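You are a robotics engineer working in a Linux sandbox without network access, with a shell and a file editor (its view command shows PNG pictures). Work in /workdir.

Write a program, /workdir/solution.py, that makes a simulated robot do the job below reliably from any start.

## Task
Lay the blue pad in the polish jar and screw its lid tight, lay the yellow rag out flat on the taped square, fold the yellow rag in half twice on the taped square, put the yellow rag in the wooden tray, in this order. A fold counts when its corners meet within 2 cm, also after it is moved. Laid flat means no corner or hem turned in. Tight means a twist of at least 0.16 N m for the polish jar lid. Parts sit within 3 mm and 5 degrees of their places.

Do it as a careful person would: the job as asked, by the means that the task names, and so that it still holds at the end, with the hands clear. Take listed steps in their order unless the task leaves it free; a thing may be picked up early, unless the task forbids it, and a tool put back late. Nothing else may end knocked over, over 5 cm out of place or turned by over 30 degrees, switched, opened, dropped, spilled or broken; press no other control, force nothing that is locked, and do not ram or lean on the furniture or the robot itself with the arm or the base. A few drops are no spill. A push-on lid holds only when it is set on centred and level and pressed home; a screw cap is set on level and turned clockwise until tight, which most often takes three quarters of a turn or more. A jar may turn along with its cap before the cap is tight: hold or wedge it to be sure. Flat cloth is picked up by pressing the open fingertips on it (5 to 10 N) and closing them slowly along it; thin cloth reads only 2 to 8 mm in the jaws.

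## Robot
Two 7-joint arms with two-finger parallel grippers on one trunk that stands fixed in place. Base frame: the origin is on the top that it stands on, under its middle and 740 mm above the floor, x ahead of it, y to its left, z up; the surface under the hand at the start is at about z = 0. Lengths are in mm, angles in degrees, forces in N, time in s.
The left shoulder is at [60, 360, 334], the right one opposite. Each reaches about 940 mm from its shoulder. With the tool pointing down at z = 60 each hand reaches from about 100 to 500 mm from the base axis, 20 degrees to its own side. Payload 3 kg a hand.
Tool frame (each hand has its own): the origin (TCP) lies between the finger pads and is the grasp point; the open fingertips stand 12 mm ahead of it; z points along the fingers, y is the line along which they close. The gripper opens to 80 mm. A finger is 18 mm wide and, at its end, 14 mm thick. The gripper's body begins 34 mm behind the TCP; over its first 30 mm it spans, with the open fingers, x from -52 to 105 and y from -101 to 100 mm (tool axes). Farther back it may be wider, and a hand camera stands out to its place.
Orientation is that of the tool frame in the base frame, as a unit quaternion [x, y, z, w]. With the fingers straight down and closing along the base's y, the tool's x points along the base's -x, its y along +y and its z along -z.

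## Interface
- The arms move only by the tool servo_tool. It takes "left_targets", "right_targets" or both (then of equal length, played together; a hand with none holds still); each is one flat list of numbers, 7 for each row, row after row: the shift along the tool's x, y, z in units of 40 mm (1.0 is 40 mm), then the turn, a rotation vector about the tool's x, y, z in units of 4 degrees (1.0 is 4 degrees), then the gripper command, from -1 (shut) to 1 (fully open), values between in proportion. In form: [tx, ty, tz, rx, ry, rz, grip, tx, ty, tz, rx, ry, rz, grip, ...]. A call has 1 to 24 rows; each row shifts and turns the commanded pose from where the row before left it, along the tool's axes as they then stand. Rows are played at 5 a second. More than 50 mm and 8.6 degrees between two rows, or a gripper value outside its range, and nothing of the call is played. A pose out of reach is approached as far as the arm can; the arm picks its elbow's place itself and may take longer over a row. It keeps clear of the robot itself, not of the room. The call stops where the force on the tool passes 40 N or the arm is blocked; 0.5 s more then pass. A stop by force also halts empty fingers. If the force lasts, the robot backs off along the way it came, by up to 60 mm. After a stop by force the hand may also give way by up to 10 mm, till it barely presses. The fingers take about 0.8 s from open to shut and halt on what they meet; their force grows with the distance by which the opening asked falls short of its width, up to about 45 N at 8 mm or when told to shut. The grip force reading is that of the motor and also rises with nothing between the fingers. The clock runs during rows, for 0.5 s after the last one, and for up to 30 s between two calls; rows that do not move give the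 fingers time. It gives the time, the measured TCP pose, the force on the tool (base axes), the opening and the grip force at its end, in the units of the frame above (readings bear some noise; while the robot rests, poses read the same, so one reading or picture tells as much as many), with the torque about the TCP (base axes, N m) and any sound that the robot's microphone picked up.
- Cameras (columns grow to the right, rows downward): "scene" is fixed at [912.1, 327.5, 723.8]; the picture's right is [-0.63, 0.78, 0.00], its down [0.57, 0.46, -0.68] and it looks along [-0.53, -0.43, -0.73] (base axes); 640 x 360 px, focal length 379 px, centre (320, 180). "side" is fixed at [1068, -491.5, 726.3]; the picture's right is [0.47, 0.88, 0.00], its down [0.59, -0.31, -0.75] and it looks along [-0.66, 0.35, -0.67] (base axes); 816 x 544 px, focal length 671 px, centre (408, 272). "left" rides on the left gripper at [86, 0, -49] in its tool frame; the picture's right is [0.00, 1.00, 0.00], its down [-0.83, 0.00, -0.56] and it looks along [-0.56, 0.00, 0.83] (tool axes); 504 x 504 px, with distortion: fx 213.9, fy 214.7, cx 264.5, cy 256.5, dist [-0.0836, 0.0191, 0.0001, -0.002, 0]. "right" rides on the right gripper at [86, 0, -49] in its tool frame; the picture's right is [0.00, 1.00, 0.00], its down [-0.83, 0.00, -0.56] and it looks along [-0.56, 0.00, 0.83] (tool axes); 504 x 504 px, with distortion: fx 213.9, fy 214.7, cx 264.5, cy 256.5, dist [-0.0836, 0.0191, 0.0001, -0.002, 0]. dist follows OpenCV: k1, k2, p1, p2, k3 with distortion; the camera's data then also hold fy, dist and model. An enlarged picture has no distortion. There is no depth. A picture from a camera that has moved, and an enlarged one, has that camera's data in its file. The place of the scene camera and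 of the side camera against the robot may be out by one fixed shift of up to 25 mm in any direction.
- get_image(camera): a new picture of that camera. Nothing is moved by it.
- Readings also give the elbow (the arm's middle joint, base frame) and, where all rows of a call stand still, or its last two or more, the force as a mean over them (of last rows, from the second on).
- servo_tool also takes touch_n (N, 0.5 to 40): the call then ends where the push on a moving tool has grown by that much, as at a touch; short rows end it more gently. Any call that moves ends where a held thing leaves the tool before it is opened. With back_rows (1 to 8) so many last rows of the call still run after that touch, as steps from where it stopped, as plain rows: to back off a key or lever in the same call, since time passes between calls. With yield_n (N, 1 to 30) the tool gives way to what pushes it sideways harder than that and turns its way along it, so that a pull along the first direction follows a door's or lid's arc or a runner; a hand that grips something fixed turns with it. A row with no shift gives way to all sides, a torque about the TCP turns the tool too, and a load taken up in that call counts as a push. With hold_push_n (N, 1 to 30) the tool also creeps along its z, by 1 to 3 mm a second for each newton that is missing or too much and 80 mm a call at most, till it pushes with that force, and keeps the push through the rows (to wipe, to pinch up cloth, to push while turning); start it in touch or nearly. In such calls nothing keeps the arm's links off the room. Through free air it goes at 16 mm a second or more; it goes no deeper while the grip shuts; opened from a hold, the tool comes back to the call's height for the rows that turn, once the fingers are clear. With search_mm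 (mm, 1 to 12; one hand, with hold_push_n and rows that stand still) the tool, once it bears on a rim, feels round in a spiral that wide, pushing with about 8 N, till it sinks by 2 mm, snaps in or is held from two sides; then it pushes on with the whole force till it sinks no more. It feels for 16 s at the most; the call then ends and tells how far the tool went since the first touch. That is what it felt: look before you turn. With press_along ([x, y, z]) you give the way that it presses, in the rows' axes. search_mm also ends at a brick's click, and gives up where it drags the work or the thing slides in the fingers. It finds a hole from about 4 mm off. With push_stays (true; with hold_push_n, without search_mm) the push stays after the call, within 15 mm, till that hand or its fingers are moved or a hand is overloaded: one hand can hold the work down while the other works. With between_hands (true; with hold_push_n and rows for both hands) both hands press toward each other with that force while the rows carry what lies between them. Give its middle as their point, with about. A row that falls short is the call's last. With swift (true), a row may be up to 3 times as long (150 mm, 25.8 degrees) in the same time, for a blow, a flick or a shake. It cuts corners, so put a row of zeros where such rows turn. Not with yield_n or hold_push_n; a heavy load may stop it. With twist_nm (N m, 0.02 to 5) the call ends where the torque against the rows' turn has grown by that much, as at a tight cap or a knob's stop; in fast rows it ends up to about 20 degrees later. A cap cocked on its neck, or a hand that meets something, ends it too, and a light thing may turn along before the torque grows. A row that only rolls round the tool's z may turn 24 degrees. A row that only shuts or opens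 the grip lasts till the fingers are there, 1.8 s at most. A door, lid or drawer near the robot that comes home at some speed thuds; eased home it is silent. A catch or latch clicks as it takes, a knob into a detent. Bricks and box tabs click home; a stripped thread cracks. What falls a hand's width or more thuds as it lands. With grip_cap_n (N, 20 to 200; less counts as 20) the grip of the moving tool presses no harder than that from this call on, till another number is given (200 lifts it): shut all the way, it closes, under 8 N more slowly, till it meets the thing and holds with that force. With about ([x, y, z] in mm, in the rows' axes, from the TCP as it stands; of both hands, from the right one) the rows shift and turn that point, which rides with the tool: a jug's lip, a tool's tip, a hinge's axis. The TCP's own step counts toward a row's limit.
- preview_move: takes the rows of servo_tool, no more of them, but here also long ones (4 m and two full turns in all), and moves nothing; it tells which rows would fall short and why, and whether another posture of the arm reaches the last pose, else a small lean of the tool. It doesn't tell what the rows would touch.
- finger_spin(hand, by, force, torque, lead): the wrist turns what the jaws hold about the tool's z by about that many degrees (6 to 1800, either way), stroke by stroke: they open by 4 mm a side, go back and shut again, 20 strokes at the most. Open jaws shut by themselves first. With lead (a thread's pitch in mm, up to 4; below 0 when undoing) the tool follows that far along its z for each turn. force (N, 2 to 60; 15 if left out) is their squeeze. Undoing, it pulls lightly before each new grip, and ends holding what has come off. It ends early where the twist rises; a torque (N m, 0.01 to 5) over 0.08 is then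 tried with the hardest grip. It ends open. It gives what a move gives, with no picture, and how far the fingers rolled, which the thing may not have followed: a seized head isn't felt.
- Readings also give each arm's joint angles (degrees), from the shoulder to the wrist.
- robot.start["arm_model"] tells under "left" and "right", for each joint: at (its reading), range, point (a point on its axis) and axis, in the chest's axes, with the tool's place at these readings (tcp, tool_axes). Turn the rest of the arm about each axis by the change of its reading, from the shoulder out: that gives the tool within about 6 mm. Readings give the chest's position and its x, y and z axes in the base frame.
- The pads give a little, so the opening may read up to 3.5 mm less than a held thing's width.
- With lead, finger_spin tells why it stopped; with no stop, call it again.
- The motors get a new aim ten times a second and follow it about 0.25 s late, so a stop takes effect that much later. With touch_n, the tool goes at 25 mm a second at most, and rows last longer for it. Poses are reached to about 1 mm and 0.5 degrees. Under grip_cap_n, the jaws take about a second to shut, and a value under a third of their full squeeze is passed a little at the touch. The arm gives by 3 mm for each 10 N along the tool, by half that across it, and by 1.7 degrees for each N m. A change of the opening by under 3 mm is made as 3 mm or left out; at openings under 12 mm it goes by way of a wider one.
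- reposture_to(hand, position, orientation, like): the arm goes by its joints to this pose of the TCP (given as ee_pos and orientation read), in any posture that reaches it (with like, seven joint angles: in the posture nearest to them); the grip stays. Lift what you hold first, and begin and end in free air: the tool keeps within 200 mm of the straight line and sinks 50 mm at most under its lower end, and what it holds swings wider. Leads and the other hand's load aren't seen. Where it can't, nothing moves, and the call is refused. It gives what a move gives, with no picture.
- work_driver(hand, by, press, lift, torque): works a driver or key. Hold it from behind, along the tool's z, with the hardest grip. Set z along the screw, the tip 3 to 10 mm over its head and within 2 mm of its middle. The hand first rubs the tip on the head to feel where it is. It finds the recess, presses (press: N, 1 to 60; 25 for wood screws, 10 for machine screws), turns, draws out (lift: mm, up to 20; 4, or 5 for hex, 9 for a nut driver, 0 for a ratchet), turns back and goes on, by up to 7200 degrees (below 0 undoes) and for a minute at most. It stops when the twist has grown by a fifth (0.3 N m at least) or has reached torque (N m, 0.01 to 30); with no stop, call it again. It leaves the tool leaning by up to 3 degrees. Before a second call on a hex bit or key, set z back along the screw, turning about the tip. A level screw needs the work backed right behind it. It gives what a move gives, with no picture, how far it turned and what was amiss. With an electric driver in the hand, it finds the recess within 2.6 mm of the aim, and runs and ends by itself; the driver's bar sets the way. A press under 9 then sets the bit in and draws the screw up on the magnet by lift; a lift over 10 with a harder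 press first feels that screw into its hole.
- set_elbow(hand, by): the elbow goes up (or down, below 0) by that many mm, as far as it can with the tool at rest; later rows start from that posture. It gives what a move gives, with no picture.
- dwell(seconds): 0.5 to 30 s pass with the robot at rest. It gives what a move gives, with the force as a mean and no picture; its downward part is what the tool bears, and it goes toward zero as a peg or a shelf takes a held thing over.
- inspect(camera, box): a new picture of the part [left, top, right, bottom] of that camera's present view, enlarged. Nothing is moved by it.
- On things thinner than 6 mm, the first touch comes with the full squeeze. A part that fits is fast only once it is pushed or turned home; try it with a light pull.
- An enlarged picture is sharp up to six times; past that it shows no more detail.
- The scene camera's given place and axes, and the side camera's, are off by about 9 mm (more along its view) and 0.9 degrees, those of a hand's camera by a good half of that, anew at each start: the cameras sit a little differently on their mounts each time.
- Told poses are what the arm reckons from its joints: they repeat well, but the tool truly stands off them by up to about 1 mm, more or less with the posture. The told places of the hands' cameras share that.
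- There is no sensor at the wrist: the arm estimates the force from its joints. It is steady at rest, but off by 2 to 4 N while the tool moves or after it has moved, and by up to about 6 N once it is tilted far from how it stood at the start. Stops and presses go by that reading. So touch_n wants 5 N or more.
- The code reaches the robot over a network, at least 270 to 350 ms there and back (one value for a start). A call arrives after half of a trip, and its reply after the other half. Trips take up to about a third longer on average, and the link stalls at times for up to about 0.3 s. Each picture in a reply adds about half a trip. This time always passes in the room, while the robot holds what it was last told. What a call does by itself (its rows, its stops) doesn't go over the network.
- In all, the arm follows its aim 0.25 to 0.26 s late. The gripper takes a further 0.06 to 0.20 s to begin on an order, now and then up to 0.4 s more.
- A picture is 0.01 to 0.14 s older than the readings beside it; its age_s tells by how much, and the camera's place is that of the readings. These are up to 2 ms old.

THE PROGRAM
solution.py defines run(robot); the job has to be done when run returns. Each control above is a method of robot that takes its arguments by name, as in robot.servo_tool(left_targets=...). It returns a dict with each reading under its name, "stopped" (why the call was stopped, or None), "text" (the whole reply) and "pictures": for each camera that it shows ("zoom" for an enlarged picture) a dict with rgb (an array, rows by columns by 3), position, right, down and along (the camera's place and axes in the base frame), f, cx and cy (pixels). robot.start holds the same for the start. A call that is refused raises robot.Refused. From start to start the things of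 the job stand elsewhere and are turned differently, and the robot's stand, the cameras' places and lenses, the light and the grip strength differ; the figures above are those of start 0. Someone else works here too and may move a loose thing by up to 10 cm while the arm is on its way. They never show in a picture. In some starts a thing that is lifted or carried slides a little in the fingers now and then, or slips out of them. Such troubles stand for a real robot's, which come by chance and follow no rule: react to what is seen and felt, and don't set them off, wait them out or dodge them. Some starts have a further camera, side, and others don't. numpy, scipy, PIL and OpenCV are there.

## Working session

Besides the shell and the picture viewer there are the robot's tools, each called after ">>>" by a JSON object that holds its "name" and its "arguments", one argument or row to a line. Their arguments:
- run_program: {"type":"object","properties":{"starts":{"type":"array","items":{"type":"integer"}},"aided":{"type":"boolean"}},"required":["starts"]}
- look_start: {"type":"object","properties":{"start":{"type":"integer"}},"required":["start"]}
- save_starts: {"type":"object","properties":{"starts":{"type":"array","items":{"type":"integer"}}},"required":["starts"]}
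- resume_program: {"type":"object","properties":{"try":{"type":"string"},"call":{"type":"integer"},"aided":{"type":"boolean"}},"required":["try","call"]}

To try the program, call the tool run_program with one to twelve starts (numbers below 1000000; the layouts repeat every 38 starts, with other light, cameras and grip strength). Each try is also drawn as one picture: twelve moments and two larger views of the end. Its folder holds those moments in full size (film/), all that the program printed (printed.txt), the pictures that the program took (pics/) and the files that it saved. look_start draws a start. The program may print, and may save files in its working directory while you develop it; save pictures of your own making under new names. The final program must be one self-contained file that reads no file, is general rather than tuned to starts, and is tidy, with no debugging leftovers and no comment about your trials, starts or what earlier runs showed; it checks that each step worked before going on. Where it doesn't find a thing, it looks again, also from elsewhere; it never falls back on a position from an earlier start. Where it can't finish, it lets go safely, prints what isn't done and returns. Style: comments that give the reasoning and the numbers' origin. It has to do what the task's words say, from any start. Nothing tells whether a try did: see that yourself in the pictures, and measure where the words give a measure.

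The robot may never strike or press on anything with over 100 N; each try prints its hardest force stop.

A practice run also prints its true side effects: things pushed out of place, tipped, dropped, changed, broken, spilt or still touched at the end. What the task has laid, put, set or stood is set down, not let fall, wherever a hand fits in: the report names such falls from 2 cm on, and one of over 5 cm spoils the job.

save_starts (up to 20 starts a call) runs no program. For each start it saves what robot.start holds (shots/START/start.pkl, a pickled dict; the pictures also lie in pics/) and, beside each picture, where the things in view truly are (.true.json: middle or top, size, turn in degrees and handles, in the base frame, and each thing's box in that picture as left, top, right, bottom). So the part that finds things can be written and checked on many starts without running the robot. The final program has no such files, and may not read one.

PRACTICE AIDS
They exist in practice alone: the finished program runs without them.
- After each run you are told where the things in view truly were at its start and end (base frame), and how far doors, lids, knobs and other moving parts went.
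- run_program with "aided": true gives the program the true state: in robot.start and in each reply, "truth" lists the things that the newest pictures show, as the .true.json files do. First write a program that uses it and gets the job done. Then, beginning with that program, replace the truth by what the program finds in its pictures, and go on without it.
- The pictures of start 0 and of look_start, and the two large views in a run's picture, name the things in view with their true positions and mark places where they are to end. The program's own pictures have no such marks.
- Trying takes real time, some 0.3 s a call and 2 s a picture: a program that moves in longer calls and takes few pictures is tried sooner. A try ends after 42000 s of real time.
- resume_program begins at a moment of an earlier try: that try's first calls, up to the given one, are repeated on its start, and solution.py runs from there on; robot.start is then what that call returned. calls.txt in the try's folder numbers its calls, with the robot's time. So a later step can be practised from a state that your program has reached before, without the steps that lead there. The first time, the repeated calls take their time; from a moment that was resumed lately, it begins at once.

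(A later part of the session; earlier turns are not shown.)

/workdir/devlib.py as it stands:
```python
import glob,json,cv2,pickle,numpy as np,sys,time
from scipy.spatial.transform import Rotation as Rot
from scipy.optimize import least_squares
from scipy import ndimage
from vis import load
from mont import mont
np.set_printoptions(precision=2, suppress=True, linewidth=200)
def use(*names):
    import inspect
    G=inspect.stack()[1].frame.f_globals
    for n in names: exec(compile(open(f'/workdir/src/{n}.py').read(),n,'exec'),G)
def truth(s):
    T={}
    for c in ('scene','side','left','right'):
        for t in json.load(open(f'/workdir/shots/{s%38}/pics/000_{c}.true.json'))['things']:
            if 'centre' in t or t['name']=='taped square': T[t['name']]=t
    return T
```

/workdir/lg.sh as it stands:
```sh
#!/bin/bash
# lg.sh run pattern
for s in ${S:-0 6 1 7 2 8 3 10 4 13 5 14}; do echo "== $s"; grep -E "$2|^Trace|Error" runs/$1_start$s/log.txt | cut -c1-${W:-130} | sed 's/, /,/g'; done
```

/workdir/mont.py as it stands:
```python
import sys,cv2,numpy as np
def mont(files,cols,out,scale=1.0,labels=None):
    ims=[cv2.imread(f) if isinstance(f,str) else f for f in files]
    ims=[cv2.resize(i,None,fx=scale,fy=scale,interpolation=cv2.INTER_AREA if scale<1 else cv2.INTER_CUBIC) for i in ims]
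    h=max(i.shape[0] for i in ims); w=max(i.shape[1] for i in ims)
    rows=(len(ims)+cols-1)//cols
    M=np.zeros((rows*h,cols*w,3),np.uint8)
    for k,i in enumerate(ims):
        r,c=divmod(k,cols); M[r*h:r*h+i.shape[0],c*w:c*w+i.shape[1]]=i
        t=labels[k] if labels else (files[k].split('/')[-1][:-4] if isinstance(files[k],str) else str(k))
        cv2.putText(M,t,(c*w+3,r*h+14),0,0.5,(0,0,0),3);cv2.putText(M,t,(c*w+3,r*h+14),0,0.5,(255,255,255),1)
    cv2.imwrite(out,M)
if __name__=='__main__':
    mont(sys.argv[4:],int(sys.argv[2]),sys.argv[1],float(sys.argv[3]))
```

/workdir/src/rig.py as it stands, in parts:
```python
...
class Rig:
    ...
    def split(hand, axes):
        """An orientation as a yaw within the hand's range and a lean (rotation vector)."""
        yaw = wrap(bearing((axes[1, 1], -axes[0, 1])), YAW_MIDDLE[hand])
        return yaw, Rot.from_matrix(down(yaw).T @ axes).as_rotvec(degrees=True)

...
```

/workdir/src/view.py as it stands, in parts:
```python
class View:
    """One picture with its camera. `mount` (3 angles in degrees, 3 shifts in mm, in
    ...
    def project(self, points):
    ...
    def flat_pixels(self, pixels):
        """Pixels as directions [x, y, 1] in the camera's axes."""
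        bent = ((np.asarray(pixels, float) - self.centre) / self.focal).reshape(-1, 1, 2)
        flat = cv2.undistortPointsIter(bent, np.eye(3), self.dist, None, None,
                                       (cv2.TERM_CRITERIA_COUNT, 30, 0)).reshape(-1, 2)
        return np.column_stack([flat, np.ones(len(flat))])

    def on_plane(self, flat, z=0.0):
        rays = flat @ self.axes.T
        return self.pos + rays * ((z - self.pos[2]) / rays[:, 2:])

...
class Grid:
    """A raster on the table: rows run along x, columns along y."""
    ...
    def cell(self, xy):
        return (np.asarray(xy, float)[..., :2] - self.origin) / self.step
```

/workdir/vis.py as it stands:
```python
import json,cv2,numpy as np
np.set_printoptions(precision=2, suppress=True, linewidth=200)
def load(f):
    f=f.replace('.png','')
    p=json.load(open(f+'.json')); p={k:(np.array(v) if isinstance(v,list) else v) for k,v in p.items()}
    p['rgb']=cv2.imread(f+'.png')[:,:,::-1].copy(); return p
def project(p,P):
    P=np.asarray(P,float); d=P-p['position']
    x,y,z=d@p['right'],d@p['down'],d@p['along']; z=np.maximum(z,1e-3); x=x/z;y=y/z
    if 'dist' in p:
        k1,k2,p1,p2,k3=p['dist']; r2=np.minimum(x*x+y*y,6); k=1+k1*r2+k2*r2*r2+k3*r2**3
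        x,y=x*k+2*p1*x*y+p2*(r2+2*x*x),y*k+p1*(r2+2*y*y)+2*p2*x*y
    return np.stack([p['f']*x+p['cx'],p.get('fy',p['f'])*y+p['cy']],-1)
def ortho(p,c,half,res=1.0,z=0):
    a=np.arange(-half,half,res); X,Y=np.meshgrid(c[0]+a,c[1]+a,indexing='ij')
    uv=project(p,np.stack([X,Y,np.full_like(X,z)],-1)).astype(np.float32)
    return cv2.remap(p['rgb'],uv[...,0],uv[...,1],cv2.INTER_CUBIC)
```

```bash
cd /workdir; S="38 40 45" W=150 ./lg.sh 037 " T |LID|stroke|set on|JAR DONE|cut"
```

```text
== 38
  set on 13.3 t105 [-13.3,328.0,76.6] F[-2,-2,8] M0.05 w52.8 g20 jar[-13,327,38] y161 t0 pad[-2,0,15] y-106 t0 lid[-2,-2,31] y-55 t3
    cut 111 stopped in row 3 (left hand): it sank and bears again,or is held from two sides; the commanded pose is now the measured one [60,18,-33,14
 T push5 rel-37.0 jar-62 z23.0
 T push 10 rel-105.0 jar-63 z23.0 M-0.08
 T push 20 rel-130.0 jar-108 z22.0 M0.08
 T push 30 rel-137.0 jar-164 z22.0 M0.11
 T lifted rel-137.0 jar-80 z22.0
 T reach [True,True,True] [ 2. -2. -1.]
 T held w50.8 rel-137.0 jar-80 z22.0
 T 3 rel-137.0 jar-80 z22.0 Ml0.18 Mr0.06
 T 3 rel-140.0 jar-80 z22.0 Ml0.27 Mr0.01
 T 3 rel-143.0 jar-80 z22.0 Ml0.26 Mr0.24
 T 3 rel-146.0 jar-80 z22.0 Ml0.32 Mr0.04
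 T 3 rel-146.0 jar-81 z22.0 Ml0.58 Mr-0.27
 T 3 rel-147.0 jar-82 z22.0 Ml0.68 Mr-0.10
 T 4 rel-147.0 jar-82 z22.0 Ml0.63 Mr0.08
 T 4 rel-147.0 jar-82 z22.0 Ml0.54 Mr-0.07
 T 5 rel-146.0 jar-82 z22.0 Ml0.37 Mr0.18
 T 5 rel-146.0 jar-82 z22.0 Ml0.24 Mr0.07
 T -8 rel-140.0 jar-81 z22.0 Ml-0.33 Mr0.92
 T -5 rel-135.0 jar-81 z22.0 Ml-0.36 Mr0.77
 T -5 rel-131.0 jar-80 z22.0 Ml-0.33 Mr0.75
 T -5 rel-126.0 jar-80 z23.0 Ml-0.22 Mr0.62
 T -10 rel-115.0 jar-81 z23.0 Ml0.07 Mr0.36
  stroke t236 [-11.7,330.0,66.7] F[-1,-2,21] M0.22 w52.8 g20 jar[-12,330,37] y-11 t0 pad[-1,1,16] y-114 t0 lid[0,0,22] y-130 t0
  stroke t250 [-11.9,329.3,64.3] F[0,-3,18] M-0.04 w52.4 g19 jar[-13,332,37] y48 t0 pad[-2,0,16] y-112 t0 lid[0,0,22] y-129 t0
  stroke t264 [-10.5,328.9,61.2] F[1,-1,28] M0.26 w53.2 g20 jar[-10,328,37] y-71 t0 pad[0,2,16] y-112 t0 lid[0,0,22] y-137 t0
  LID height 3.4 tilt 0.4
JAR DONE t281
    cut 457 reach left hand out of reach,approached as far as the arm can: row 8 (row 8: the arm is stretched; short by 15.0 mm and 0.0 degrees) [45,
Traceback (most recent call last):
== 40
  set on 13.8 t102 [-17.6,313.8,77.0] F[-2,1,8] M-0.01 w52.3 g20 jar[-17,315,37] y174 t0 pad[0,-1,16] y-119 t0 lid[0,-1,32] y161 t1
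 T push5 rel96.0 jar34 z23.0
 T push 10 rel91.0 jar-30 z23.0 M0.06
 T push 20 rel87.0 jar-96 z22.0 M0.23
 T push 30 rel82.0 jar-158 z22.0 M0.31
 T lifted rel82.0 jar-159 z22.0
 T reach [True,True,True] [-0. -1. -0.]
 T held w51.2 rel82.0 jar-159 z22.0
 T 3 rel81.0 jar-160 z22.0 Ml0.31 Mr-0.08
 T 3 rel78.0 jar-160 z22.0 Ml0.52 Mr-0.15
 T 3 rel75.0 jar-160 z22.0 Ml0.51 Mr-0.17
 T 3 rel72.0 jar-160 z21.0 Ml0.52 Mr-0.11
 T 3 rel71.0 jar-161 z22.0 Ml0.74 Mr-0.39
 T 3 rel71.0 jar-164 z22.0 Ml0.68 Mr-0.34
 T 4 rel71.0 jar-168 z21.0 Ml0.45 Mr-0.27
 T 4 rel71.0 jar-169 z22.0 Ml0.61 Mr-0.41
 T 5 rel71.0 jar-169 z22.0 Ml0.52 Mr-0.24
 T 5 rel71.0 jar-169 z22.0 Ml0.27 Mr-0.22
 T -8 rel77.0 jar-168 z22.0 Ml-0.29 Mr0.22
 T -5 rel82.0 jar-168 z22.0 Ml-0.19 Mr0.07
 T -5 rel87.0 jar-168 z22.0 Ml-0.15 Mr0.04
 T -5 rel92.0 jar-168 z23.0 Ml0.08 Mr0.00
 T -10 rel102.0 jar-168 z23.0 Ml0.04 Mr-0.02
  stroke t245 [-16.7,311.0,66.2] F[-1,-6,20] M0.02 w52.5 g20 jar[-16,310,37] y-96 t1 pad[2,1,16] y-117 t1 lid[0,0,23] y85 t1
    cut 257 stopped in row 8 (left hand): the torque grew by the amount asked; the commanded pose is now the measured one [15,16,8,147,-8,16,-6]
  stroke t257 [-15.7,311.9,66.7] F[1,-1,4] M0.10 w52.9 g20 jar[-16,312,38] y172 t0 pad[1,-1,15] y-117 t0 lid[0,0,22] y86 t0
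  stroke t266 [-11.5,309.4,60.7] F[-3,-8,42] M0.48 w53.1 g20 jar[-11,309,37] y53 t1 pad[-1,0,16] y-117 t1 lid[0,0,22] y80 t1
  LID height 3.2 tilt 0.3
JAR DONE t283
    cut 404 reach left hand out of reach,approached as far as the arm can: row 9 (row 9: the arm would meet the other arm; short by 40.0 mm and 7.0 d
    cut 416 reach left hand out of reach,approached as far as the arm can: row 15 (row 15: the arm would meet the other arm; short by 24.0 mm and 2.0
    cut 422 reach left hand out of reach,approached as far as the arm can: row 1 (row 1: the arm would meet the other arm; short by 25.0 mm and 5.0 d
    cut 438 reach left hand out of reach,approached as far as the arm can: row 9 (row 9: the arm would meet the other arm; short by 39.0 mm and 6.0 d
    cut 484 reach left hand out of reach,approached as far as the arm can: row 7 (row 7: the arm is stretched; short by 15.0 mm and 0.0 degrees) [48,
Traceback (most recent call last):
== 45
  set on 11.3 t109 [-47.9,319.7,76.3] F[0,0,3] M-0.06 w52.7 g36 jar[-48,320,38] y180 t0 pad[0,0,15] y-125 t0 lid[1,1,30] y75 t4
 T push5 rel3.0 jar47 z23.0
 T push 10 rel2.0 jar-21 z23.0 M-0.07
 T push 20 rel-6.0 jar-83 z22.0 M0.08
 T push 30 rel-14.0 jar-145 z22.0 M0.07
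 T lifted rel-14.0 jar-146 z22.0
 T reach [True,True,True] [-3. -1.  1.]
 T held w50.6 rel-14.0 jar-146 z22.0
 T 3 rel-16.0 jar-146 z22.0 Ml0.27 Mr-0.45
 T 3 rel-19.0 jar-146 z22.0 Ml0.30 Mr-0.54
 T 3 rel-20.0 jar-147 z21.0 Ml0.43 Mr-0.74
 T 3 rel-20.0 jar-147 z22.0 Ml0.42 Mr-0.70
 T 3 rel-20.0 jar-147 z22.0 Ml0.48 Mr-0.54
 T 3 rel-20.0 jar-147 z22.0 Ml0.37 Mr-0.64
 T 4 rel-20.0 jar-148 z22.0 Ml0.81 Mr-1.15
 T 4 rel-20.0 jar-150 z22.0 Ml1.03 Mr-1.38
 T 5 rel-21.0 jar-151 z22.0 Ml1.08 Mr-1.43
 T 5 rel-21.0 jar-151 z22.0 Ml0.94 Mr-1.20
 T -8 rel-18.0 jar-149 z22.0 Ml-0.37 Mr0.09
 T -5 rel-13.0 jar-149 z22.0 Ml-0.48 Mr0.28
 T -5 rel-8.0 jar-149 z22.0 Ml-0.44 Mr0.17
 T -5 rel-2.0 jar-149 z22.0 Ml-0.33 Mr0.04
 T -10 rel9.0 jar-150 z23.0 Ml-0.11 Mr-0.16
  stroke t236 [-46.4,318.9,69.3] F[2,0,20] M-0.09 w51.8 g35 jar[-45,314,37] y-79 t0 pad[1,0,16] y-125 t0 lid[0,0,22] y-4 t0
  stroke t251 [-47.1,318.4,69.2] F[1,-1,20] M0.13 w52.6 g35 jar[-47,317,37] y-22 t0 pad[1,0,16] y-125 t0 lid[0,0,22] y-6 t0
  stroke t264 [-45.0,318.0,69.3] F[-1,-2,30] M0.00 w52.2 g35 jar[-45,320,37] y-146 t0 pad[0,-2,16] y-125 t0 lid[0,0,22] y-12 t0
  LID height 2.3 tilt 3.0
JAR DONE t280
Traceback (most recent call last):
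```

```bash
cd /workdir && for s in 38 39 40 41 42 45 46 47 49 51 64 70; do echo "== $s"; grep -E "VAR" runs/037_start$s/log.txt | cut -c1-150; sed -n '/JAR DONE/,$p' runs/037_start$s/log.txt | grep -vE "tips|^  File|^    [a-z]*[\.(]|\^\^|^$|Trace" | cut -c1-140; done
```

```text
== 38
VAR tip=17 w0=70 yl=-45 zr=60 again=0 sh=-3 w1=54 st=0 roll=0 bc=0 bh=0 tries=7 zt=80 zm=62 v=18
JAR DONE t281
SEEN t296 [221,111,242,123] b[59,6,13,9] A34.0 | C [[99,-28],[66,53],[16,97],[-146,-87]] top 62 0.29
  grips [0,94,-166] [-133,-71,50]
   pick l w4.2 r w0.0
   pick r w0.0
   pick r w0.0
SEEN t342 [162,147,244,178] b[25,12,21,28] A37.5 | C [[98,-24],[67,51],[23,101],[-144,-92]] top 55 0.31
  shake right [87,-42]
   pick r w2.4
SEEN t376 [359,45,311,152] b[70,69,70,28] A39.3 | C [[-136,-108],[93,-12],[79,80],[-9,41]] top 34 0.33
  grips [132,124,-125] [-150,-73,-4]
   pick l w6.2 r w3.4
  taut 377 [-0. -3.  1.] [ 1.  3. -0.] 6.0 4.0
SEEN t418 [249,399,50,319] b[69,70,4,70] A55.4 | C [[-145,-198],[47,64],[-121,144],[-28,44]] top 41 0.45
  grips [28,64,-169] [-146,-174,100]
   pick l w2.0 r w2.8
  taut 381 [-1. -0. -0.] [ 1.  2. -1.] 2.0 0.0
    cut 457 reach left hand out of reach, approached as far as the arm can: row 8 (row 8: the arm is stretched; short by 15.0 mm and 0.0 deg
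SEEN t466 [143,98,121,135] b[69,15,69,70] A19.0 | C [[205,-72],[132,6],[119,22],[163,27]] top 94 0.16
  shake right [128,32]
   pick r w4.0
    try: main(robot)
    Rag(g,e,p.places[JAR][0]).do(); print('RAG DONE t%d'%g.now['time'])
    raise Unfinished("the rag would not lie as it should")
<run_path>.Unfinished: the rag would not lie as it should
== 39
VAR tip=12 w0=58 yl=-45 zr=60 again=0 sh=-3 w1=54 st=0 roll=30 bc=0 bh=0 tries=7 zt=95 zm=90 v=18
JAR DONE t205
SEEN t220 [222,114,244,124] b[59,5,14,39] A34.3 | C [[99,-26],[66,55],[16,99],[-146,-86]] top 62 0.29
  grips [3,96,-156] [-138,-77,50]
   pick l w2.7 r w2.0
  taut 295 [ 0. -4. -4.] [ 1.  4. -0.] 2.3 2.0
SEEN t256 [370,308,367,327] b[6,12,13,6] A121.3 | F [370,314,371,331] z[1,1,11,1] mid[-5,4] top 18 0.97
  grips [-172,-141,24] [176,-151,141]
   pick l w2.0 r w2.0
  taut 367 [ 1. -2. -3.] [ 1.  2. -1.] 2.0 2.0
SEEN t293 [327,369,324,370] b[3,6,5,8] A123.7 | F [329,371,328,373] z[1,5,3,3] mid[11,6] top 11 0.99
   pick l w2.3 r w2.3
SEEN t324 [342,186,335,182] b[4,4,3,2] A63.4 | H far[-6,2] near[-4,-6] top 15
  shake right [-158,72]
   pick r w3.1
SEEN t360 [229,102,295,107] b[34,70,70,2] A28.2 | H far[-13,-24] near[-22,45] top 55
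  grips [-173,-131,-9] [105,-106,152]
    cut 363 reach left hand out of reach, approached as far as the arm can: row 9 (row 9: the arm would meet the other arm; short by 38.0 mm
   pick l w2.0 r w2.3
  taut 375 [ 1. -7. -2.] [-1.  5.  1.] 2.0 2.7
SEEN t414 [184,346,29,302] b[4,69,27,70] A42.6 | H far[-9,-10] near[-9,-4] top 41
  grips [-151,202,-70] [-152,-134,93]
   pick l w2.7 r w2.0
  taut 380 [ 1. -4. -3.] [1. 2. 1.] 2.7 2.0
SEEN t451 [156,364,167,211] b[69,69,69,32] A38.2 | H far[-40,-4] near[6,-11] top 34
  shake right [-143,206]
   pick r w2.7
    try: main(robot)
    Rag(g,e,p.places[JAR][0]).do(); print('RAG DONE t%d'%g.now['time'])
    raise Unfinished("the rag would not lie as it should")
<run_path>.Unfinished: the rag would not lie as it should
== 40
VAR tip=17 w0=70 yl=-110 zr=60 again=0 sh=-5 w1=54 st=0 roll=0 bc=0 bh=0 tries=7 zt=80 zm=70 v=40
JAR DONE t283
SEEN t298 [224,112,243,122] b[70,67,70,11] A33.9 | C [[98,-28],[66,53],[16,97],[-147,-87]] top 62 0.29
  grips [0,93,-164] [-133,-72,54]
   pick l w3.1 r w0.0
   pick r w0.0
   pick r w2.7
  taut 315 [ 0. -3. -2.] [ 2.  3. -1.] 3.1 3.1
SEEN t358 [304,325,368,326] b[35,33,8,12] A109.2 | F [302,327,377,332] z[1,1,23,1] mid[-15,27] top 27 0.89
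  grips [-175,-129,38] [168,-113,140]
   pick l w2.5 r w3.4
  taut 351 [-1. -3.  1.] [ 2.  4. -1.] 2.5 3.4
SEEN t400 [254,372,323,370] b[2,33,5,9] A115.2 | F [372,217,352,329] z[1,1,5,6] mid[25,-2] top 27 0.92
  grips [-140,-179,51] [157,-149,140]
    cut 404 reach left hand out of reach, approached as far as the arm can: row 9 (row 9: the arm would meet the other arm; short by 40.0 mm
    cut 416 reach left hand out of reach, approached as far as the arm can: row 15 (row 15: the arm would meet the other arm; short by 24.0 
    cut 422 reach left hand out of reach, approached as far as the arm can: row 1 (row 1: the arm would meet the other arm; short by 25.0 mm
SEEN t434 [253,373,323,371] b[3,32,4,9] A115.4 | F [372,217,352,329] z[1,1,5,6] mid[25,-2] top 27 0.92
  grips [-141,-178,48] [158,-149,137]
    cut 438 reach left hand out of reach, approached as far as the arm can: row 9 (row 9: the arm would meet the other arm; short by 39.0 mm
   pick l w2.1 r w2.1
  taut 345 [1. 0. 0.] [ 0. -2. -1.] 2.1 0.2
    cut 484 reach left hand out of reach, approached as far as the arm can: row 7 (row 7: the arm is stretched; short by 15.0 mm and 0.0 deg
SEEN t493 [133,156,130,163] b[69,30,70,18] A22.6 | C [[124,-11],[136,-39],[140,84],[231,-44]] top 66 0.18
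  shake right [111,-38]
   pick r w5.0
    try: main(robot)
    Rag(g,e,p.places[JAR][0]).do(); print('RAG DONE t%d'%g.now['time'])
    raise Unfinished("the rag would not lie as it should")
<run_path>.Unfinished: the rag would not lie as it should
== 41
VAR tip=12 w0=58 yl=-45 zr=60 again=1 sh=-5 w1=54 st=0 roll=30 bc=0 bh=0 tries=7 zt=80 zm=62 v=18
JAR DONE t156
SEEN t171 [224,110,244,125] b[70,70,70,9] A33.6 | C [[99,-28],[66,53],[16,97],[-146,-86]] top 62 0.29
  grips [5,93,-180] [-137,-76,50]
    cut 184 stopped in row 16 (right hand): the force on the tool passed its limit at 40 N (the readings are from after the stop); the comma
   pick l w3.4 r w1.9
  taut 300 [ 1. -6.  0.] [-0.  4. -0.] 3.4 1.9
SEEN t224 [363,327,371,325] b[6,6,3,7] A121.7 | F [365,329,376,331] z[1,1,11,4] mid[4,11] top 14 0.98
  grips [-186,150,-34] [-156,-158,53]
    cut 234 stopped in row 16 (left hand): the force on the tool passed its limit at 40 N (the readings are from after the stop); the comman
   pick l w1.9 r w1.7
  taut 322 [ 1. -4.  1.] [-1.  4. -1.] 1.9 1.7
SEEN t264 [368,332,374,323] b[6,5,2,7] A124.1 | F [371,334,377,331] z[1,1,5,3] mid[16,-1] top 9 1.00
    cut 268 reach left hand out of reach, approached as far as the arm can: row 9 (row 9: the arm would meet the other arm; short by 20.0 mm
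   pick l w2.6 r w2.6
SEEN t313 [375,156,365,175] b[6,3,8,19] A64.2 | H far[24,31] near[19,-6] top 17
  shake right [-176,48]
   pick r w2.6
SEEN t350 [158,248,42,336] b[69,70,4,70] A36.2 | H far[-18,22] near[16,-27] top 33
  grips [162,76,-190] [-95,-113,80]
   pick l w2.2 r w3.4
  taut 380 [ 1. -2.  1.] [0. 1. 0.] 2.2 3.1
SEEN t391 [136,383,133,287] b[69,69,69,29] A36.7 | C [[-162,178],[-111,201],[-164,-111],[-34,-134]] top 37 0.31
  shake right [-149,181]
   pick r w2.2
SEEN t427 [344,14,401,145] b[70,4,70,69] A41.6 | C [[-126,-105],[127,40],[135,66],[171,-34]] top 38 0.34
  grips [131,105,-85] [-115,-109,42]
   pick l w2.4 r w0.0
   pick r w0.0
   pick r w0.0
    try: main(robot)
    Rag(g,e,p.places[JAR][0]).do(); print('RAG DONE t%d'%g.now['time'])
    raise Unfinished("the rag would not lie as it should")
<run_path>.Unfinished: the rag would not lie as it should
== 42
VAR tip=17 w0=70 yl=-45 zr=60 again=0 sh=-3 w1=54 st=0 roll=0 bc=-3 bh=-3 tries=7 zt=95 zm=90 v=18
JAR DONE t153
SEEN t167 [225,111,246,122] b[70,70,70,10] A33.8 | C [[98,-27],[65,54],[15,99],[-147,-85]] top 62 0.29
  grips [-1,93,-173] [-135,-72,49]
   pick l w4.2 r w2.7
  taut 295 [ 1. -4. -0.] [-1.  4. -1.] 3.0 2.9
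SEEN t209 [347,306,345,327] b[10,56,70,7] A105.7 | C [[182,-151],[154,178],[-191,147],[-164,-146]] top 32 0.84
  grips [144,163,-130] [169,-139,138]
   pick l w2.1 r w2.7
  taut 335 [-0. -5.  0.] [-2.  6. -0.] 2.1 2.1
SEEN t248 [374,331,372,334] b[4,3,3,3] A125.6 | F [378,334,374,337] z[2,2,1,1] mid[25,8] top 5 1.00
  grips [192,173,-133] [-156,148,-38]
   pick l w1.9 r w2.3
  taut 364 [-1. -5. -1.] [-1.  4.  1.] 1.7 2.3
SEEN t285 [282,356,307,374] b[4,24,16,3] A108.3 | F [346,311,376,238] z[2,9,1,1] mid[32,-12] top 22 0.87
  grips [-90,161,-47] [-132,-174,-10]
   pick l w0.0 r w3.0
   pick l w0.0
   pick l w0.0
SEEN t334 [280,358,287,374] b[9,15,10,3] A106.3 | C [[175,138],[-77,155],[-148,-163],[150,-237]] top 24 0.84
  grips [-92,141,-33] [-133,-179,-24]
   pick l w0.0 r w2.9
   pick l w0.0
   pick l w0.0
SEEN t381 [254,355,299,373] b[2,13,18,6] A104.6 | C [[159,122],[-68,128],[-159,-188],[144,-252]] top 20 0.82
  grips [-84,116,-48] [-142,-203,-26]
   pick l w0.0 r w2.3
   pick l w0.0
   pick l w0.0
SEEN t422 [251,345,293,351] b[7,17,13,6] A95.2 | C [[140,101],[-83,103],[-165,-212],[130,-252]] top 22 0.75
  shake right [-98,89]
   pick r w3.6
    try: main(robot)
    Rag(g,e,p.places[JAR][0]).do(); print('RAG DONE t%d'%g.now['time'])
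    raise Unfinished("the rag would not lie as it should")
<run_path>.Unfinished: the rag would not lie as it should
== 45
VAR tip=12 w0=58 yl=-110 zr=60 again=0 sh=-3 w1=54 st=0 roll=30 bc=-3 bh=-3 tries=7 zt=80 zm=70 v=40
JAR DONE t280
SEEN t296 [224,113,244,123] b[59,4,14,11] A34.1 | C [[99,-26],[66,55],[16,99],[-146,-85]] top 62 0.29
  grips [3,94,-170] [-138,-77,52]
   pick l w3.0 r w0.0
   pick r w0.0
   pick r w2.4
  taut 293 [ 0. -5. -0.] [1. 3. 1.] 3.1 2.4
SEEN t347 [343,314,363,261] b[22,12,11,5] A98.2 | C [[185,-130],[101,138],[-189,162],[-186,-159]] top 31 0.79
  grips [-172,-149,45] [173,-121,141]
   pick l w2.5 r w1.8
  taut 358 [ 0. -2. -0.] [1. 4. 0.] 2.3 1.7
SEEN t389 [333,370,324,370] b[3,3,4,7] A123.9 | F [334,372,330,371] z[2,4,3,1] mid[11,17] top 7 1.00
  grips [161,204,-132] [-154,178,-41]
   pick l w2.3 r w1.8
  taut 327 [ 1. -5. -0.] [1. 3. 2.] 1.8 1.8
SEEN t425 [369,333,368,328] b[5,2,1,7] A124.9 | F [372,334,376,333] z[1,1,1,2] mid[10,-10] top 6 1.00
   pick l w2.8 r w2.8
SEEN t464 [379,163,373,161] b[5,3,4,3] A63.3 | H far[7,-7] near[3,-3] top 12
   pick l w3.5
  G w3.5 5.0 f-5 n3 sk-1
    try: main(robot)
    Rag(g,e,p.places[JAR][0]).do(); print('RAG DONE t%d'%g.now['time'])
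    raise Unfinished("the rag would not lie as it should")
<run_path>.Unfinished: the rag would not lie as it should
== 46
VAR tip=17 w0=70 yl=-45 zr=72 again=0 sh=-5 w1=54 st=2 roll=0 bc=-3 bh=-3 tries=7 zt=80 zm=62 v=18
JAR DONE t161
SEEN t176 [223,112,245,122] b[69,69,69,14] A33.4 | C [[100,-28],[66,53],[16,97],[-145,-87]] top 62 0.29
  grips [0,93,-173] [-135,-71,48]
   pick l w3.3 r w2.0
  taut 297 [ 0. -4. -2.] [ 2.  3. -3.] 3.3 2.0
SEEN t224 [360,324,366,327] b[4,3,2,7] A120.9 | F [365,330,375,331] z[1,1,4,1] mid[-5,8] top 10 0.98
   pick l w3.0 r w2.6
SEEN t259 [375,161,370,161] b[3,2,6,3] A62.4 | H far[8,-6] near[4,-4] top 12
   pick l w6.3
  G w6.3 5.0 f-6 n4 sk0
SEEN t303 [188,162,189,172] b[3,1,2,4] A32.5 | Q u[6,0,-8,-4] v[-10,0,-8,-9] max 14 z[1,3,5,6] top 19
   tow w4.0
SEEN t334 [167,188,169,189] b[5,6,5,4] A32.8 | Q u[4,0,-6,-5] v[-8,0,-5,-5] max 10 z[7,9,11,13] top 24
RAG DONE t337
== 47
VAR tip=12 w0=58 yl=-45 zr=72 again=1 sh=-5 w1=54 st=2 roll=30 bc=-3 bh=-3 tries=7 zt=95 zm=90 v=18
JAR DONE t233
SEEN t248 [224,112,244,122] b[61,5,14,12] A34.0 | C [[99,-27],[66,54],[16,98],[-147,-86]] top 62 0.29
  grips [4,95,-162] [-137,-76,50]
   pick l w3.1 r w1.8
  taut 299 [ 2. -4.  1.] [-0.  5. -1.] 2.9 1.8
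SEEN t289 [370,328,369,325] b[6,4,3,5] A122.5 | F [370,331,374,330] z[1,1,8,2] mid[3,3] top 10 0.98
  grips [-193,136,-35] [-151,-173,51]
   pick l w1.8 r w1.8
  taut 331 [ 1. -4. -0.] [1. 3. 0.] 1.8 1.8
SEEN t326 [371,333,368,328] b[4,2,1,5] A124.8 | F [373,332,374,332] z[1,1,10,3] mid[34,-3] top 11 1.00
  grips [-139,163,-40] [-146,-151,39]
   pick l w2.0 r w1.8
  taut 330 [ 2. -3.  0.] [-1.  4.  0.] 2.0 1.8
SEEN t363 [369,332,363,329] b[7,3,3,5] A124.6 | F [372,332,370,332] z[1,1,6,3] mid[34,-12] top 12 1.00
  grips [-140,148,-40] [-140,-166,51]
   pick l w2.2 r w1.8
  taut 329 [ 1. -3.  0.] [-0.  6.  0.] 2.2 1.8
SEEN t402 [370,333,368,328] b[4,1,2,5] A124.8 | F [373,333,373,332] z[1,1,3,2] mid[32,-6] top 10 1.00
  grips [-149,-154,44] [201,-174,128]
    cut 404 reach left hand out of reach, approached as far as the arm can: row 5 (row 5: the arm would meet the other arm; short by 15.0 mm
   pick l w1.8 r w1.5
   pick r w1.5
   pick r w1.8
  taut 368 [-0. -6.  0.] [-0.  6.  0.] 1.8 1.8
SEEN t462 [327,354,326,370] b[6,2,8,8] A122.3 | F [328,356,331,374] z[1,5,1,1] mid[16,25] top 12 0.98
  grips [188,184,-141] [-122,204,-44]
   pick l w1.5 r w3.7
   pick l w1.5
   pick l w1.5
SEEN t504 [318,339,328,359] b[17,5,10,10] A120.8 | F [316,344,332,364] z[1,2,1,1] mid[9,29] top 16 0.97
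  grips [-162,-121,33] [146,-158,132]
   pick l w2.6 r w1.3
   pick r w1.8
  taut 317 [ 2. -5. -1.] [-0.  4.  3.] 2.6 1.8
    try: main(robot)
    Rag(g,e,p.places[JAR][0]).do(); print('RAG DONE t%d'%g.now['time'])
    raise Unfinished("the rag would not lie as it should")
<run_path>.Unfinished: the rag would not lie as it should
== 49
VAR tip=17 w0=70 yl=-110 zr=72 again=0 sh=-3 w1=54 st=2 roll=0 bc=-3 bh=1 tries=7 zt=80 zm=70 v=40
JAR DONE t150
SEEN t165 [223,112,245,124] b[60,5,13,12] A34.3 | C [[98,-26],[65,55],[15,98],[-147,-86]] top 62 0.29
  grips [-1,93,-170] [-135,-72,49]
   pick l w3.0 r w2.3
  taut 293 [ 0. -5.  0.] [3. 3. 0.] 3.0 2.3
SEEN t203 [337,325,354,262] b[35,69,7,5] A96.9 | C [[184,-131],[139,73],[-176,168],[-166,-153]] top 31 0.77
  grips [-159,-144,31] [168,-120,139]
    cut 206 reach left hand out of reach, approached as far as the arm can: row 9 (row 9: the arm would meet the other arm; short by 36.0 mm
   pick l w2.3 r w2.8
  taut 350 [-1. -4. -1.] [1. 3. 1.] 2.1 2.5
SEEN t261 [334,364,322,367] b[4,3,5,7] A122.9 | F [336,369,325,372] z[1,7,1,3] mid[9,4] top 8 0.98
   pick l w2.5 r w3.0
SEEN t296 [335,184,338,183] b[2,2,4,2] A63.3 | H far[-9,2] near[-5,-1] top 10
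   pick l w3.0
  G w3.0 4.6 f9 n-1 sk2
SEEN t333 [168,187,165,191] b[3,3,4,4] A32.5 | Q u[17,0,-3,-3] v[-1,0,1,-3] max 21 z[1,2,3,8] top 19
   tow w4.1
SEEN t363 [187,166,191,166] b[4,3,4,4] A33.1 | Q u[6,0,-3,-3] v[3,0,-2,-3] max 12 z[7,9,10,14] top 25
RAG DONE t365
== 51
VAR tip=12 w0=58 yl=-45 zr=72 again=0 sh=-3 w1=54 st=2 roll=30 bc=-3 bh=1 tries=7 zt=80 zm=62 v=18
JAR DONE t213
SEEN t228 [221,112,245,123] b[59,4,13,37] A33.9 | C [[100,-27],[66,54],[16,98],[-145,-87]] top 62 0.29
  grips [3,95,-164] [-138,-75,47]
   pick l w3.1 r w2.4
  taut 295 [-0. -4. -0.] [ 1.  3. -0.] 3.1 2.4
SEEN t269 [369,319,364,326] b[8,6,3,7] A120.9 | F [371,326,371,332] z[1,1,7,1] mid[-6,-3] top 9 0.98
   pick l w2.9 r w2.4
SEEN t304 [381,157,368,161] b[4,4,7,5] A62.1 | H far[11,-7] near[6,-18] top 19
   pick l w6.2
  G w6.2 4.4 f-10 n8 sk-8
SEEN t349 [191,156,182,169] b[14,10,4,4] A33.2 | Q u[11,0,-6,5] v[-14,0,-8,-22] max 22 z[1,3,4,1] top 31
   tow w6.2
SEEN t378 [164,187,171,193] b[3,4,5,4] A33.5 | Q u[8,0,-2,0] v[-10,0,-8,-13] max 13 z[7,8,11,10] top 28
RAG DONE t381
== 64
VAR tip=17 w0=70 yl=-45 zr=72 again=0 sh=-5 w1=54 st=2 roll=0 bc=-3 bh=1 tries=7 zt=95 zm=90 v=18
JAR DONE t154
SEEN t170 [224,112,244,124] b[60,5,14,9] A34.2 | C [[99,-28],[66,53],[16,97],[-146,-86]] top 62 0.29
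  grips [-1,94,-161] [-134,-72,54]
   pick l w3.8 r w2.2
  taut 292 [-1. -2. -1.] [-0.  4. -2.] 3.4 2.3
SEEN t217 [361,316,366,324] b[9,14,4,6] A119.4 | F [359,316,376,328] z[1,1,17,1] mid[-4,3] top 18 0.96
  grips [-173,-142,47] [169,-146,137]
   pick l w2.7 r w1.8
  taut 351 [-1. -5. -0.] [ 0.  5. -2.] 2.7 1.8
SEEN t258 [321,364,329,366] b[8,5,5,7] A123.1 | F [321,372,332,368] z[1,3,1,1] mid[12,18] top 15 0.98
   pick l w2.2 r w2.3
SEEN t291 [322,181,329,180] b[3,15,5,5] A62.7 | H far[-16,1] near[-16,23] top 19
  shake right [-151,76]
    cut 299 stopped in row 13 (right hand): the force on the tool passed its limit at 40 N (the readings are from after the stop); the comma
   pick r w4.7
SEEN t343 [259,107,247,96] b[25,18,29,11] A30.9 | H far[14,-33] near[-10,13] top 47
  grips [96,-47,-193] [-157,-85,-14]
   pick l w3.8 r w3.2
  taut 328 [-1. -4.  0.] [ 2.  6. -1.] 3.8 3.4
SEEN t396 [69,355,210,280] b[3,69,70,6] A45.0 | C [[-76,108],[-91,144],[6,-73],[-170,-189]] top 43 0.36
  grips [-163,145,-53] [-116,-179,171]
    cut 410 stopped in row 18 (right hand): the force on the tool passed its limit at 40 N (the readings are from after the stop); the comma
   pick l w1.4 r w2.5
   pick l w2.7
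  taut 379 [ 0. -3. -2.] [ 0.  4. -0.] 2.9 2.5
SEEN t451 [35,415,299,368] b[69,12,69,70] A66.9 | C [[110,-59],[-109,231],[-18,-37],[-177,-202]] top 42 0.55
  shake left [-152,-192]
   pick l w2.3
    cut 478 reach left hand out of reach, approached as far as the arm can: row 7 (row 7: the arm would meet the other arm; short by 29.0 mm
    try: main(robot)
    Rag(g,e,p.places[JAR][0]).do(); print('RAG DONE t%d'%g.now['time'])
    raise Unfinished("the rag would not lie as it should")
<run_path>.Unfinished: the rag would not lie as it should
== 70
VAR tip=12 w0=58 yl=-110 zr=72 again=1 sh=-5 w1=54 st=2 roll=30 bc=-3 bh=1 tries=7 zt=80 zm=70 v=40
JAR DONE t162
SEEN t177 [224,111,244,121] b[70,70,70,12] A32.9 | C [[99,-27],[66,54],[16,98],[-146,-86]] top 62 0.29
  grips [3,95,-160] [-137,-76,53]
   pick l w9.9 r w1.9
  taut 298 [-1. -3. -1.] [-1.  2.  2.] 1.9 1.9
SEEN t213 [362,329,373,324] b[5,3,3,9] A123.5 | F [367,331,378,330] z[1,1,1,4] mid[12,2] top 6 0.99
  grips [-172,-146,38] [183,-164,135]
    cut 219 reach left hand out of reach, approached as far as the arm can: row 14 (row 14: the arm would meet the other arm; short by 22.0 
   pick l w1.9 r w1.9
  taut 366 [-1. -5. -1.] [-2.  4.  0.] 1.9 2.2
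SEEN t266 [330,366,328,368] b[2,4,5,7] A124.3 | F [334,371,332,372] z[1,1,4,1] mid[9,11] top 7 0.99
   pick l w2.5 r w2.5
SEEN t300 [332,184,333,185] b[1,2,3,3] A63.1 | H far[-9,2] near[-2,-3] top 8
   pick l w3.1
  G w3.1 4.7 f11 n1 sk2
SEEN t335 [165,183,165,188] b[2,3,3,3] A32.0 | Q u[20,0,-1,1] v[-3,0,-1,-1] max 21 z[1,1,2,6] top 20
   tow w6.2
SEEN t364 [184,169,193,167] b[3,3,5,2] A33.1 | Q u[10,0,-2,0] v[3,0,1,-1] max 12 z[7,8,9,13] top 24
RAG DONE t367
```

```bash
cd /workdir && ls runs/037_start42 runs/037_start42/film | head -60; cat > lk.py <<'E'
import sys,glob,pickle,cv2,numpy as np
from devlib import *
use('head','const','geo','view','tape','ragsee')
def getview(D):
    v=View.__new__(View); v.__dict__.update(D['view']); v.rgb=v.rgb.astype(np.float32); return v
def plan(f,half=270,step=1.0,centre=(0,0),mark=True,z=2):
    D=pickle.load(open(f,'rb')); v=getview(D); c=D.get('centre',centre); g=Grid(c,half,step)
    im=v.plan(g,z).clip(0,255).astype('u1')[...,::-1].copy()
    if mark and D['C'] is not None:
        for p in D['C']:
            q=v.on_plane(v.flat_pixels(v.project(p)),z)[0]
            r,cc=g.cell(q); cv2.circle(im,(int(cc),int(r)),3,(0,0,255),-1)
    return im[::-1,::-1].copy()
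if __name__=='__main__':
    run=sys.argv[1]; F=[];L=[]
    for a in sys.argv[4:]:
        s,idx=a.split(':'); fs=sorted(glob.glob(f'runs/{run}_start{s}/look*.pkl'))
        for i in (range(len(fs)) if idx=='' else map(int,idx.split(','))):
            F.append(plan(fs[i],*( (270,1.) if 'look.pkl' in fs[i] else (135,.5,(0,0),True,10)))); L.append(f'{s}:{i}')
    mont(F,int(sys.argv[2]),'/tmp/a.png',float(sys.argv[3]),L)
E
python lk.py 037 4 0.75 42:0,1,2,3,4 38:1,2,3 39:1 40:1,2 45:1
```

```text
runs/037_start42:
calls.txt
film
film.png
keep00_over.pkl
keep01_jar.pkl
keep02_pad.pkl
keep03_jar.pkl
keep04_lid.pkl
keep05_lid.pkl
log.txt
look00_look.pkl
look01_look.pkl
look02_look.pkl
look03_look.pkl
look04_look.pkl
look05_look.pkl
look06_look.pkl
pics
printed.txt
solution.py

runs/037_start42/film:
00_0s.png
01_25s.png
02_47s.png
03_72s.png
04_98s.png
05_118s.png
06_153s.png
07_186s.png
08_240s.png
09_309s.png
10_377s.png
11_467s.png
```

View /tmp/a.png

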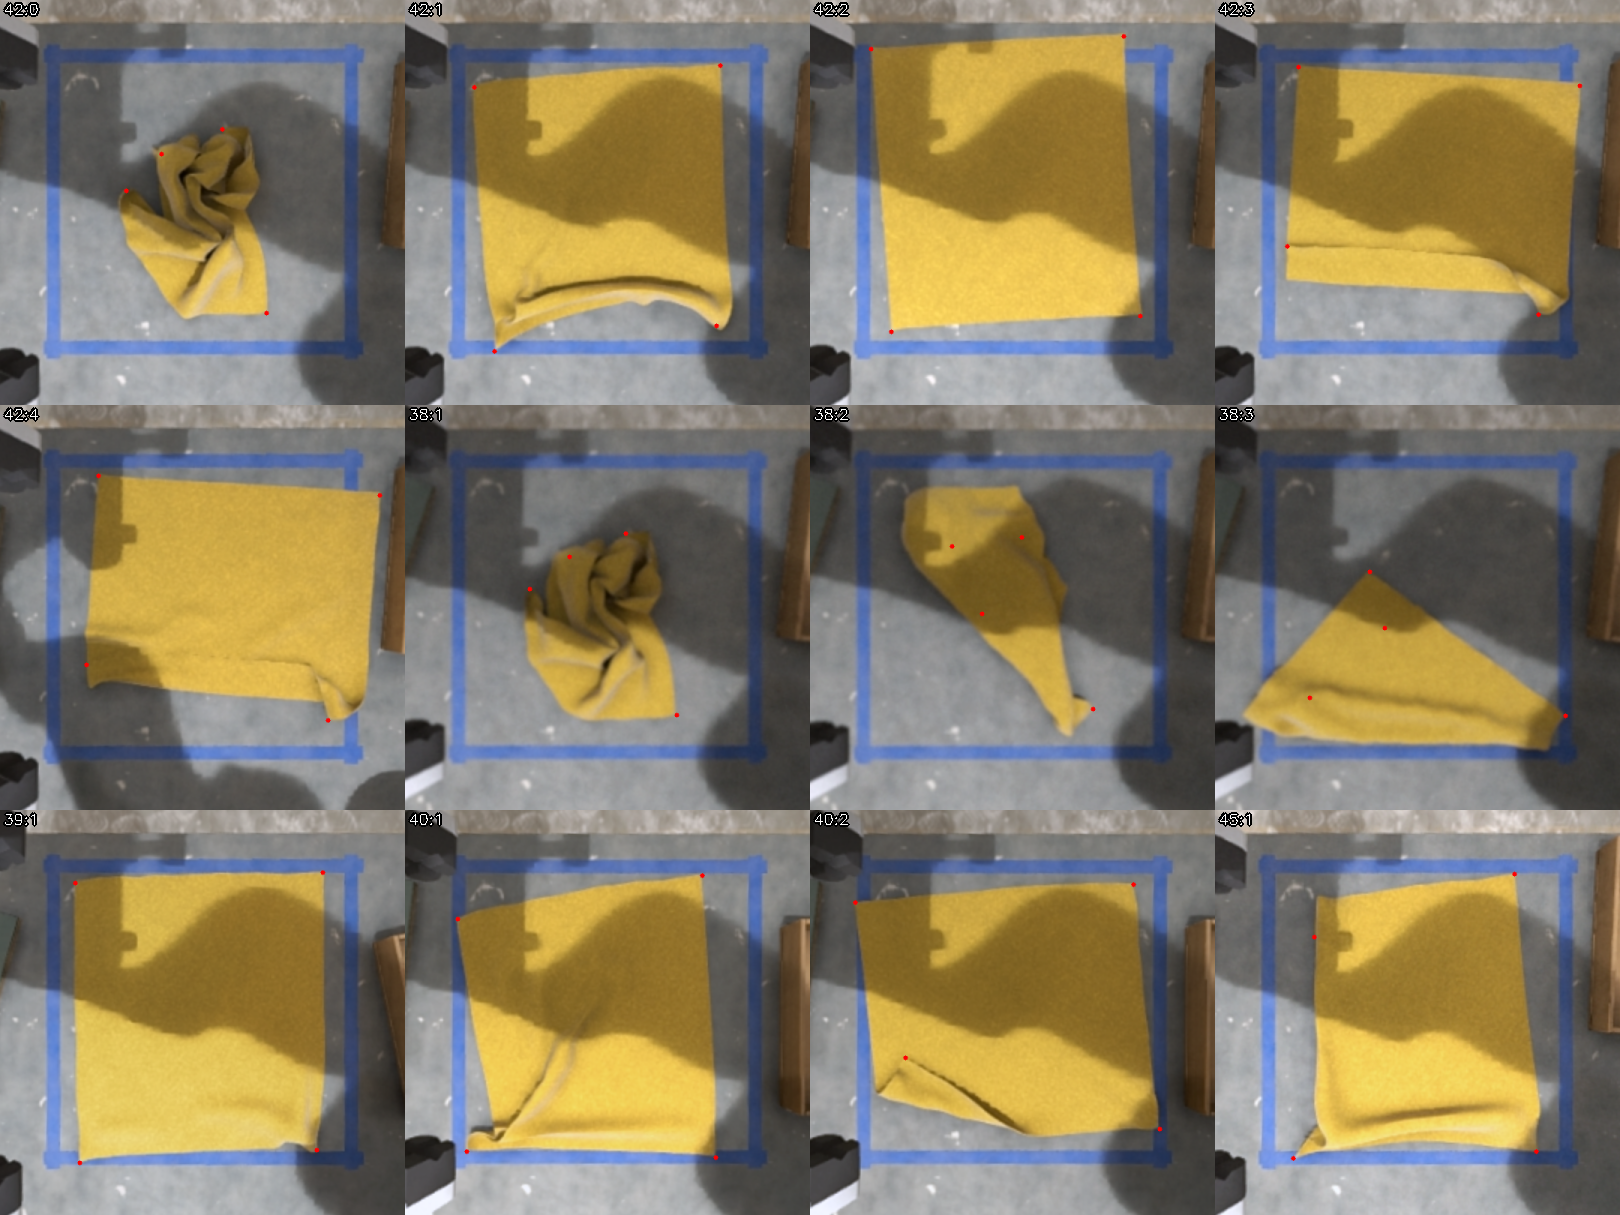

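```bash
cd /workdir && python lk.py 037 4 0.72 41:2,3 64:2,3 51:1,2,3,4 49:2,3,4,5
```

```text
(no output)
```

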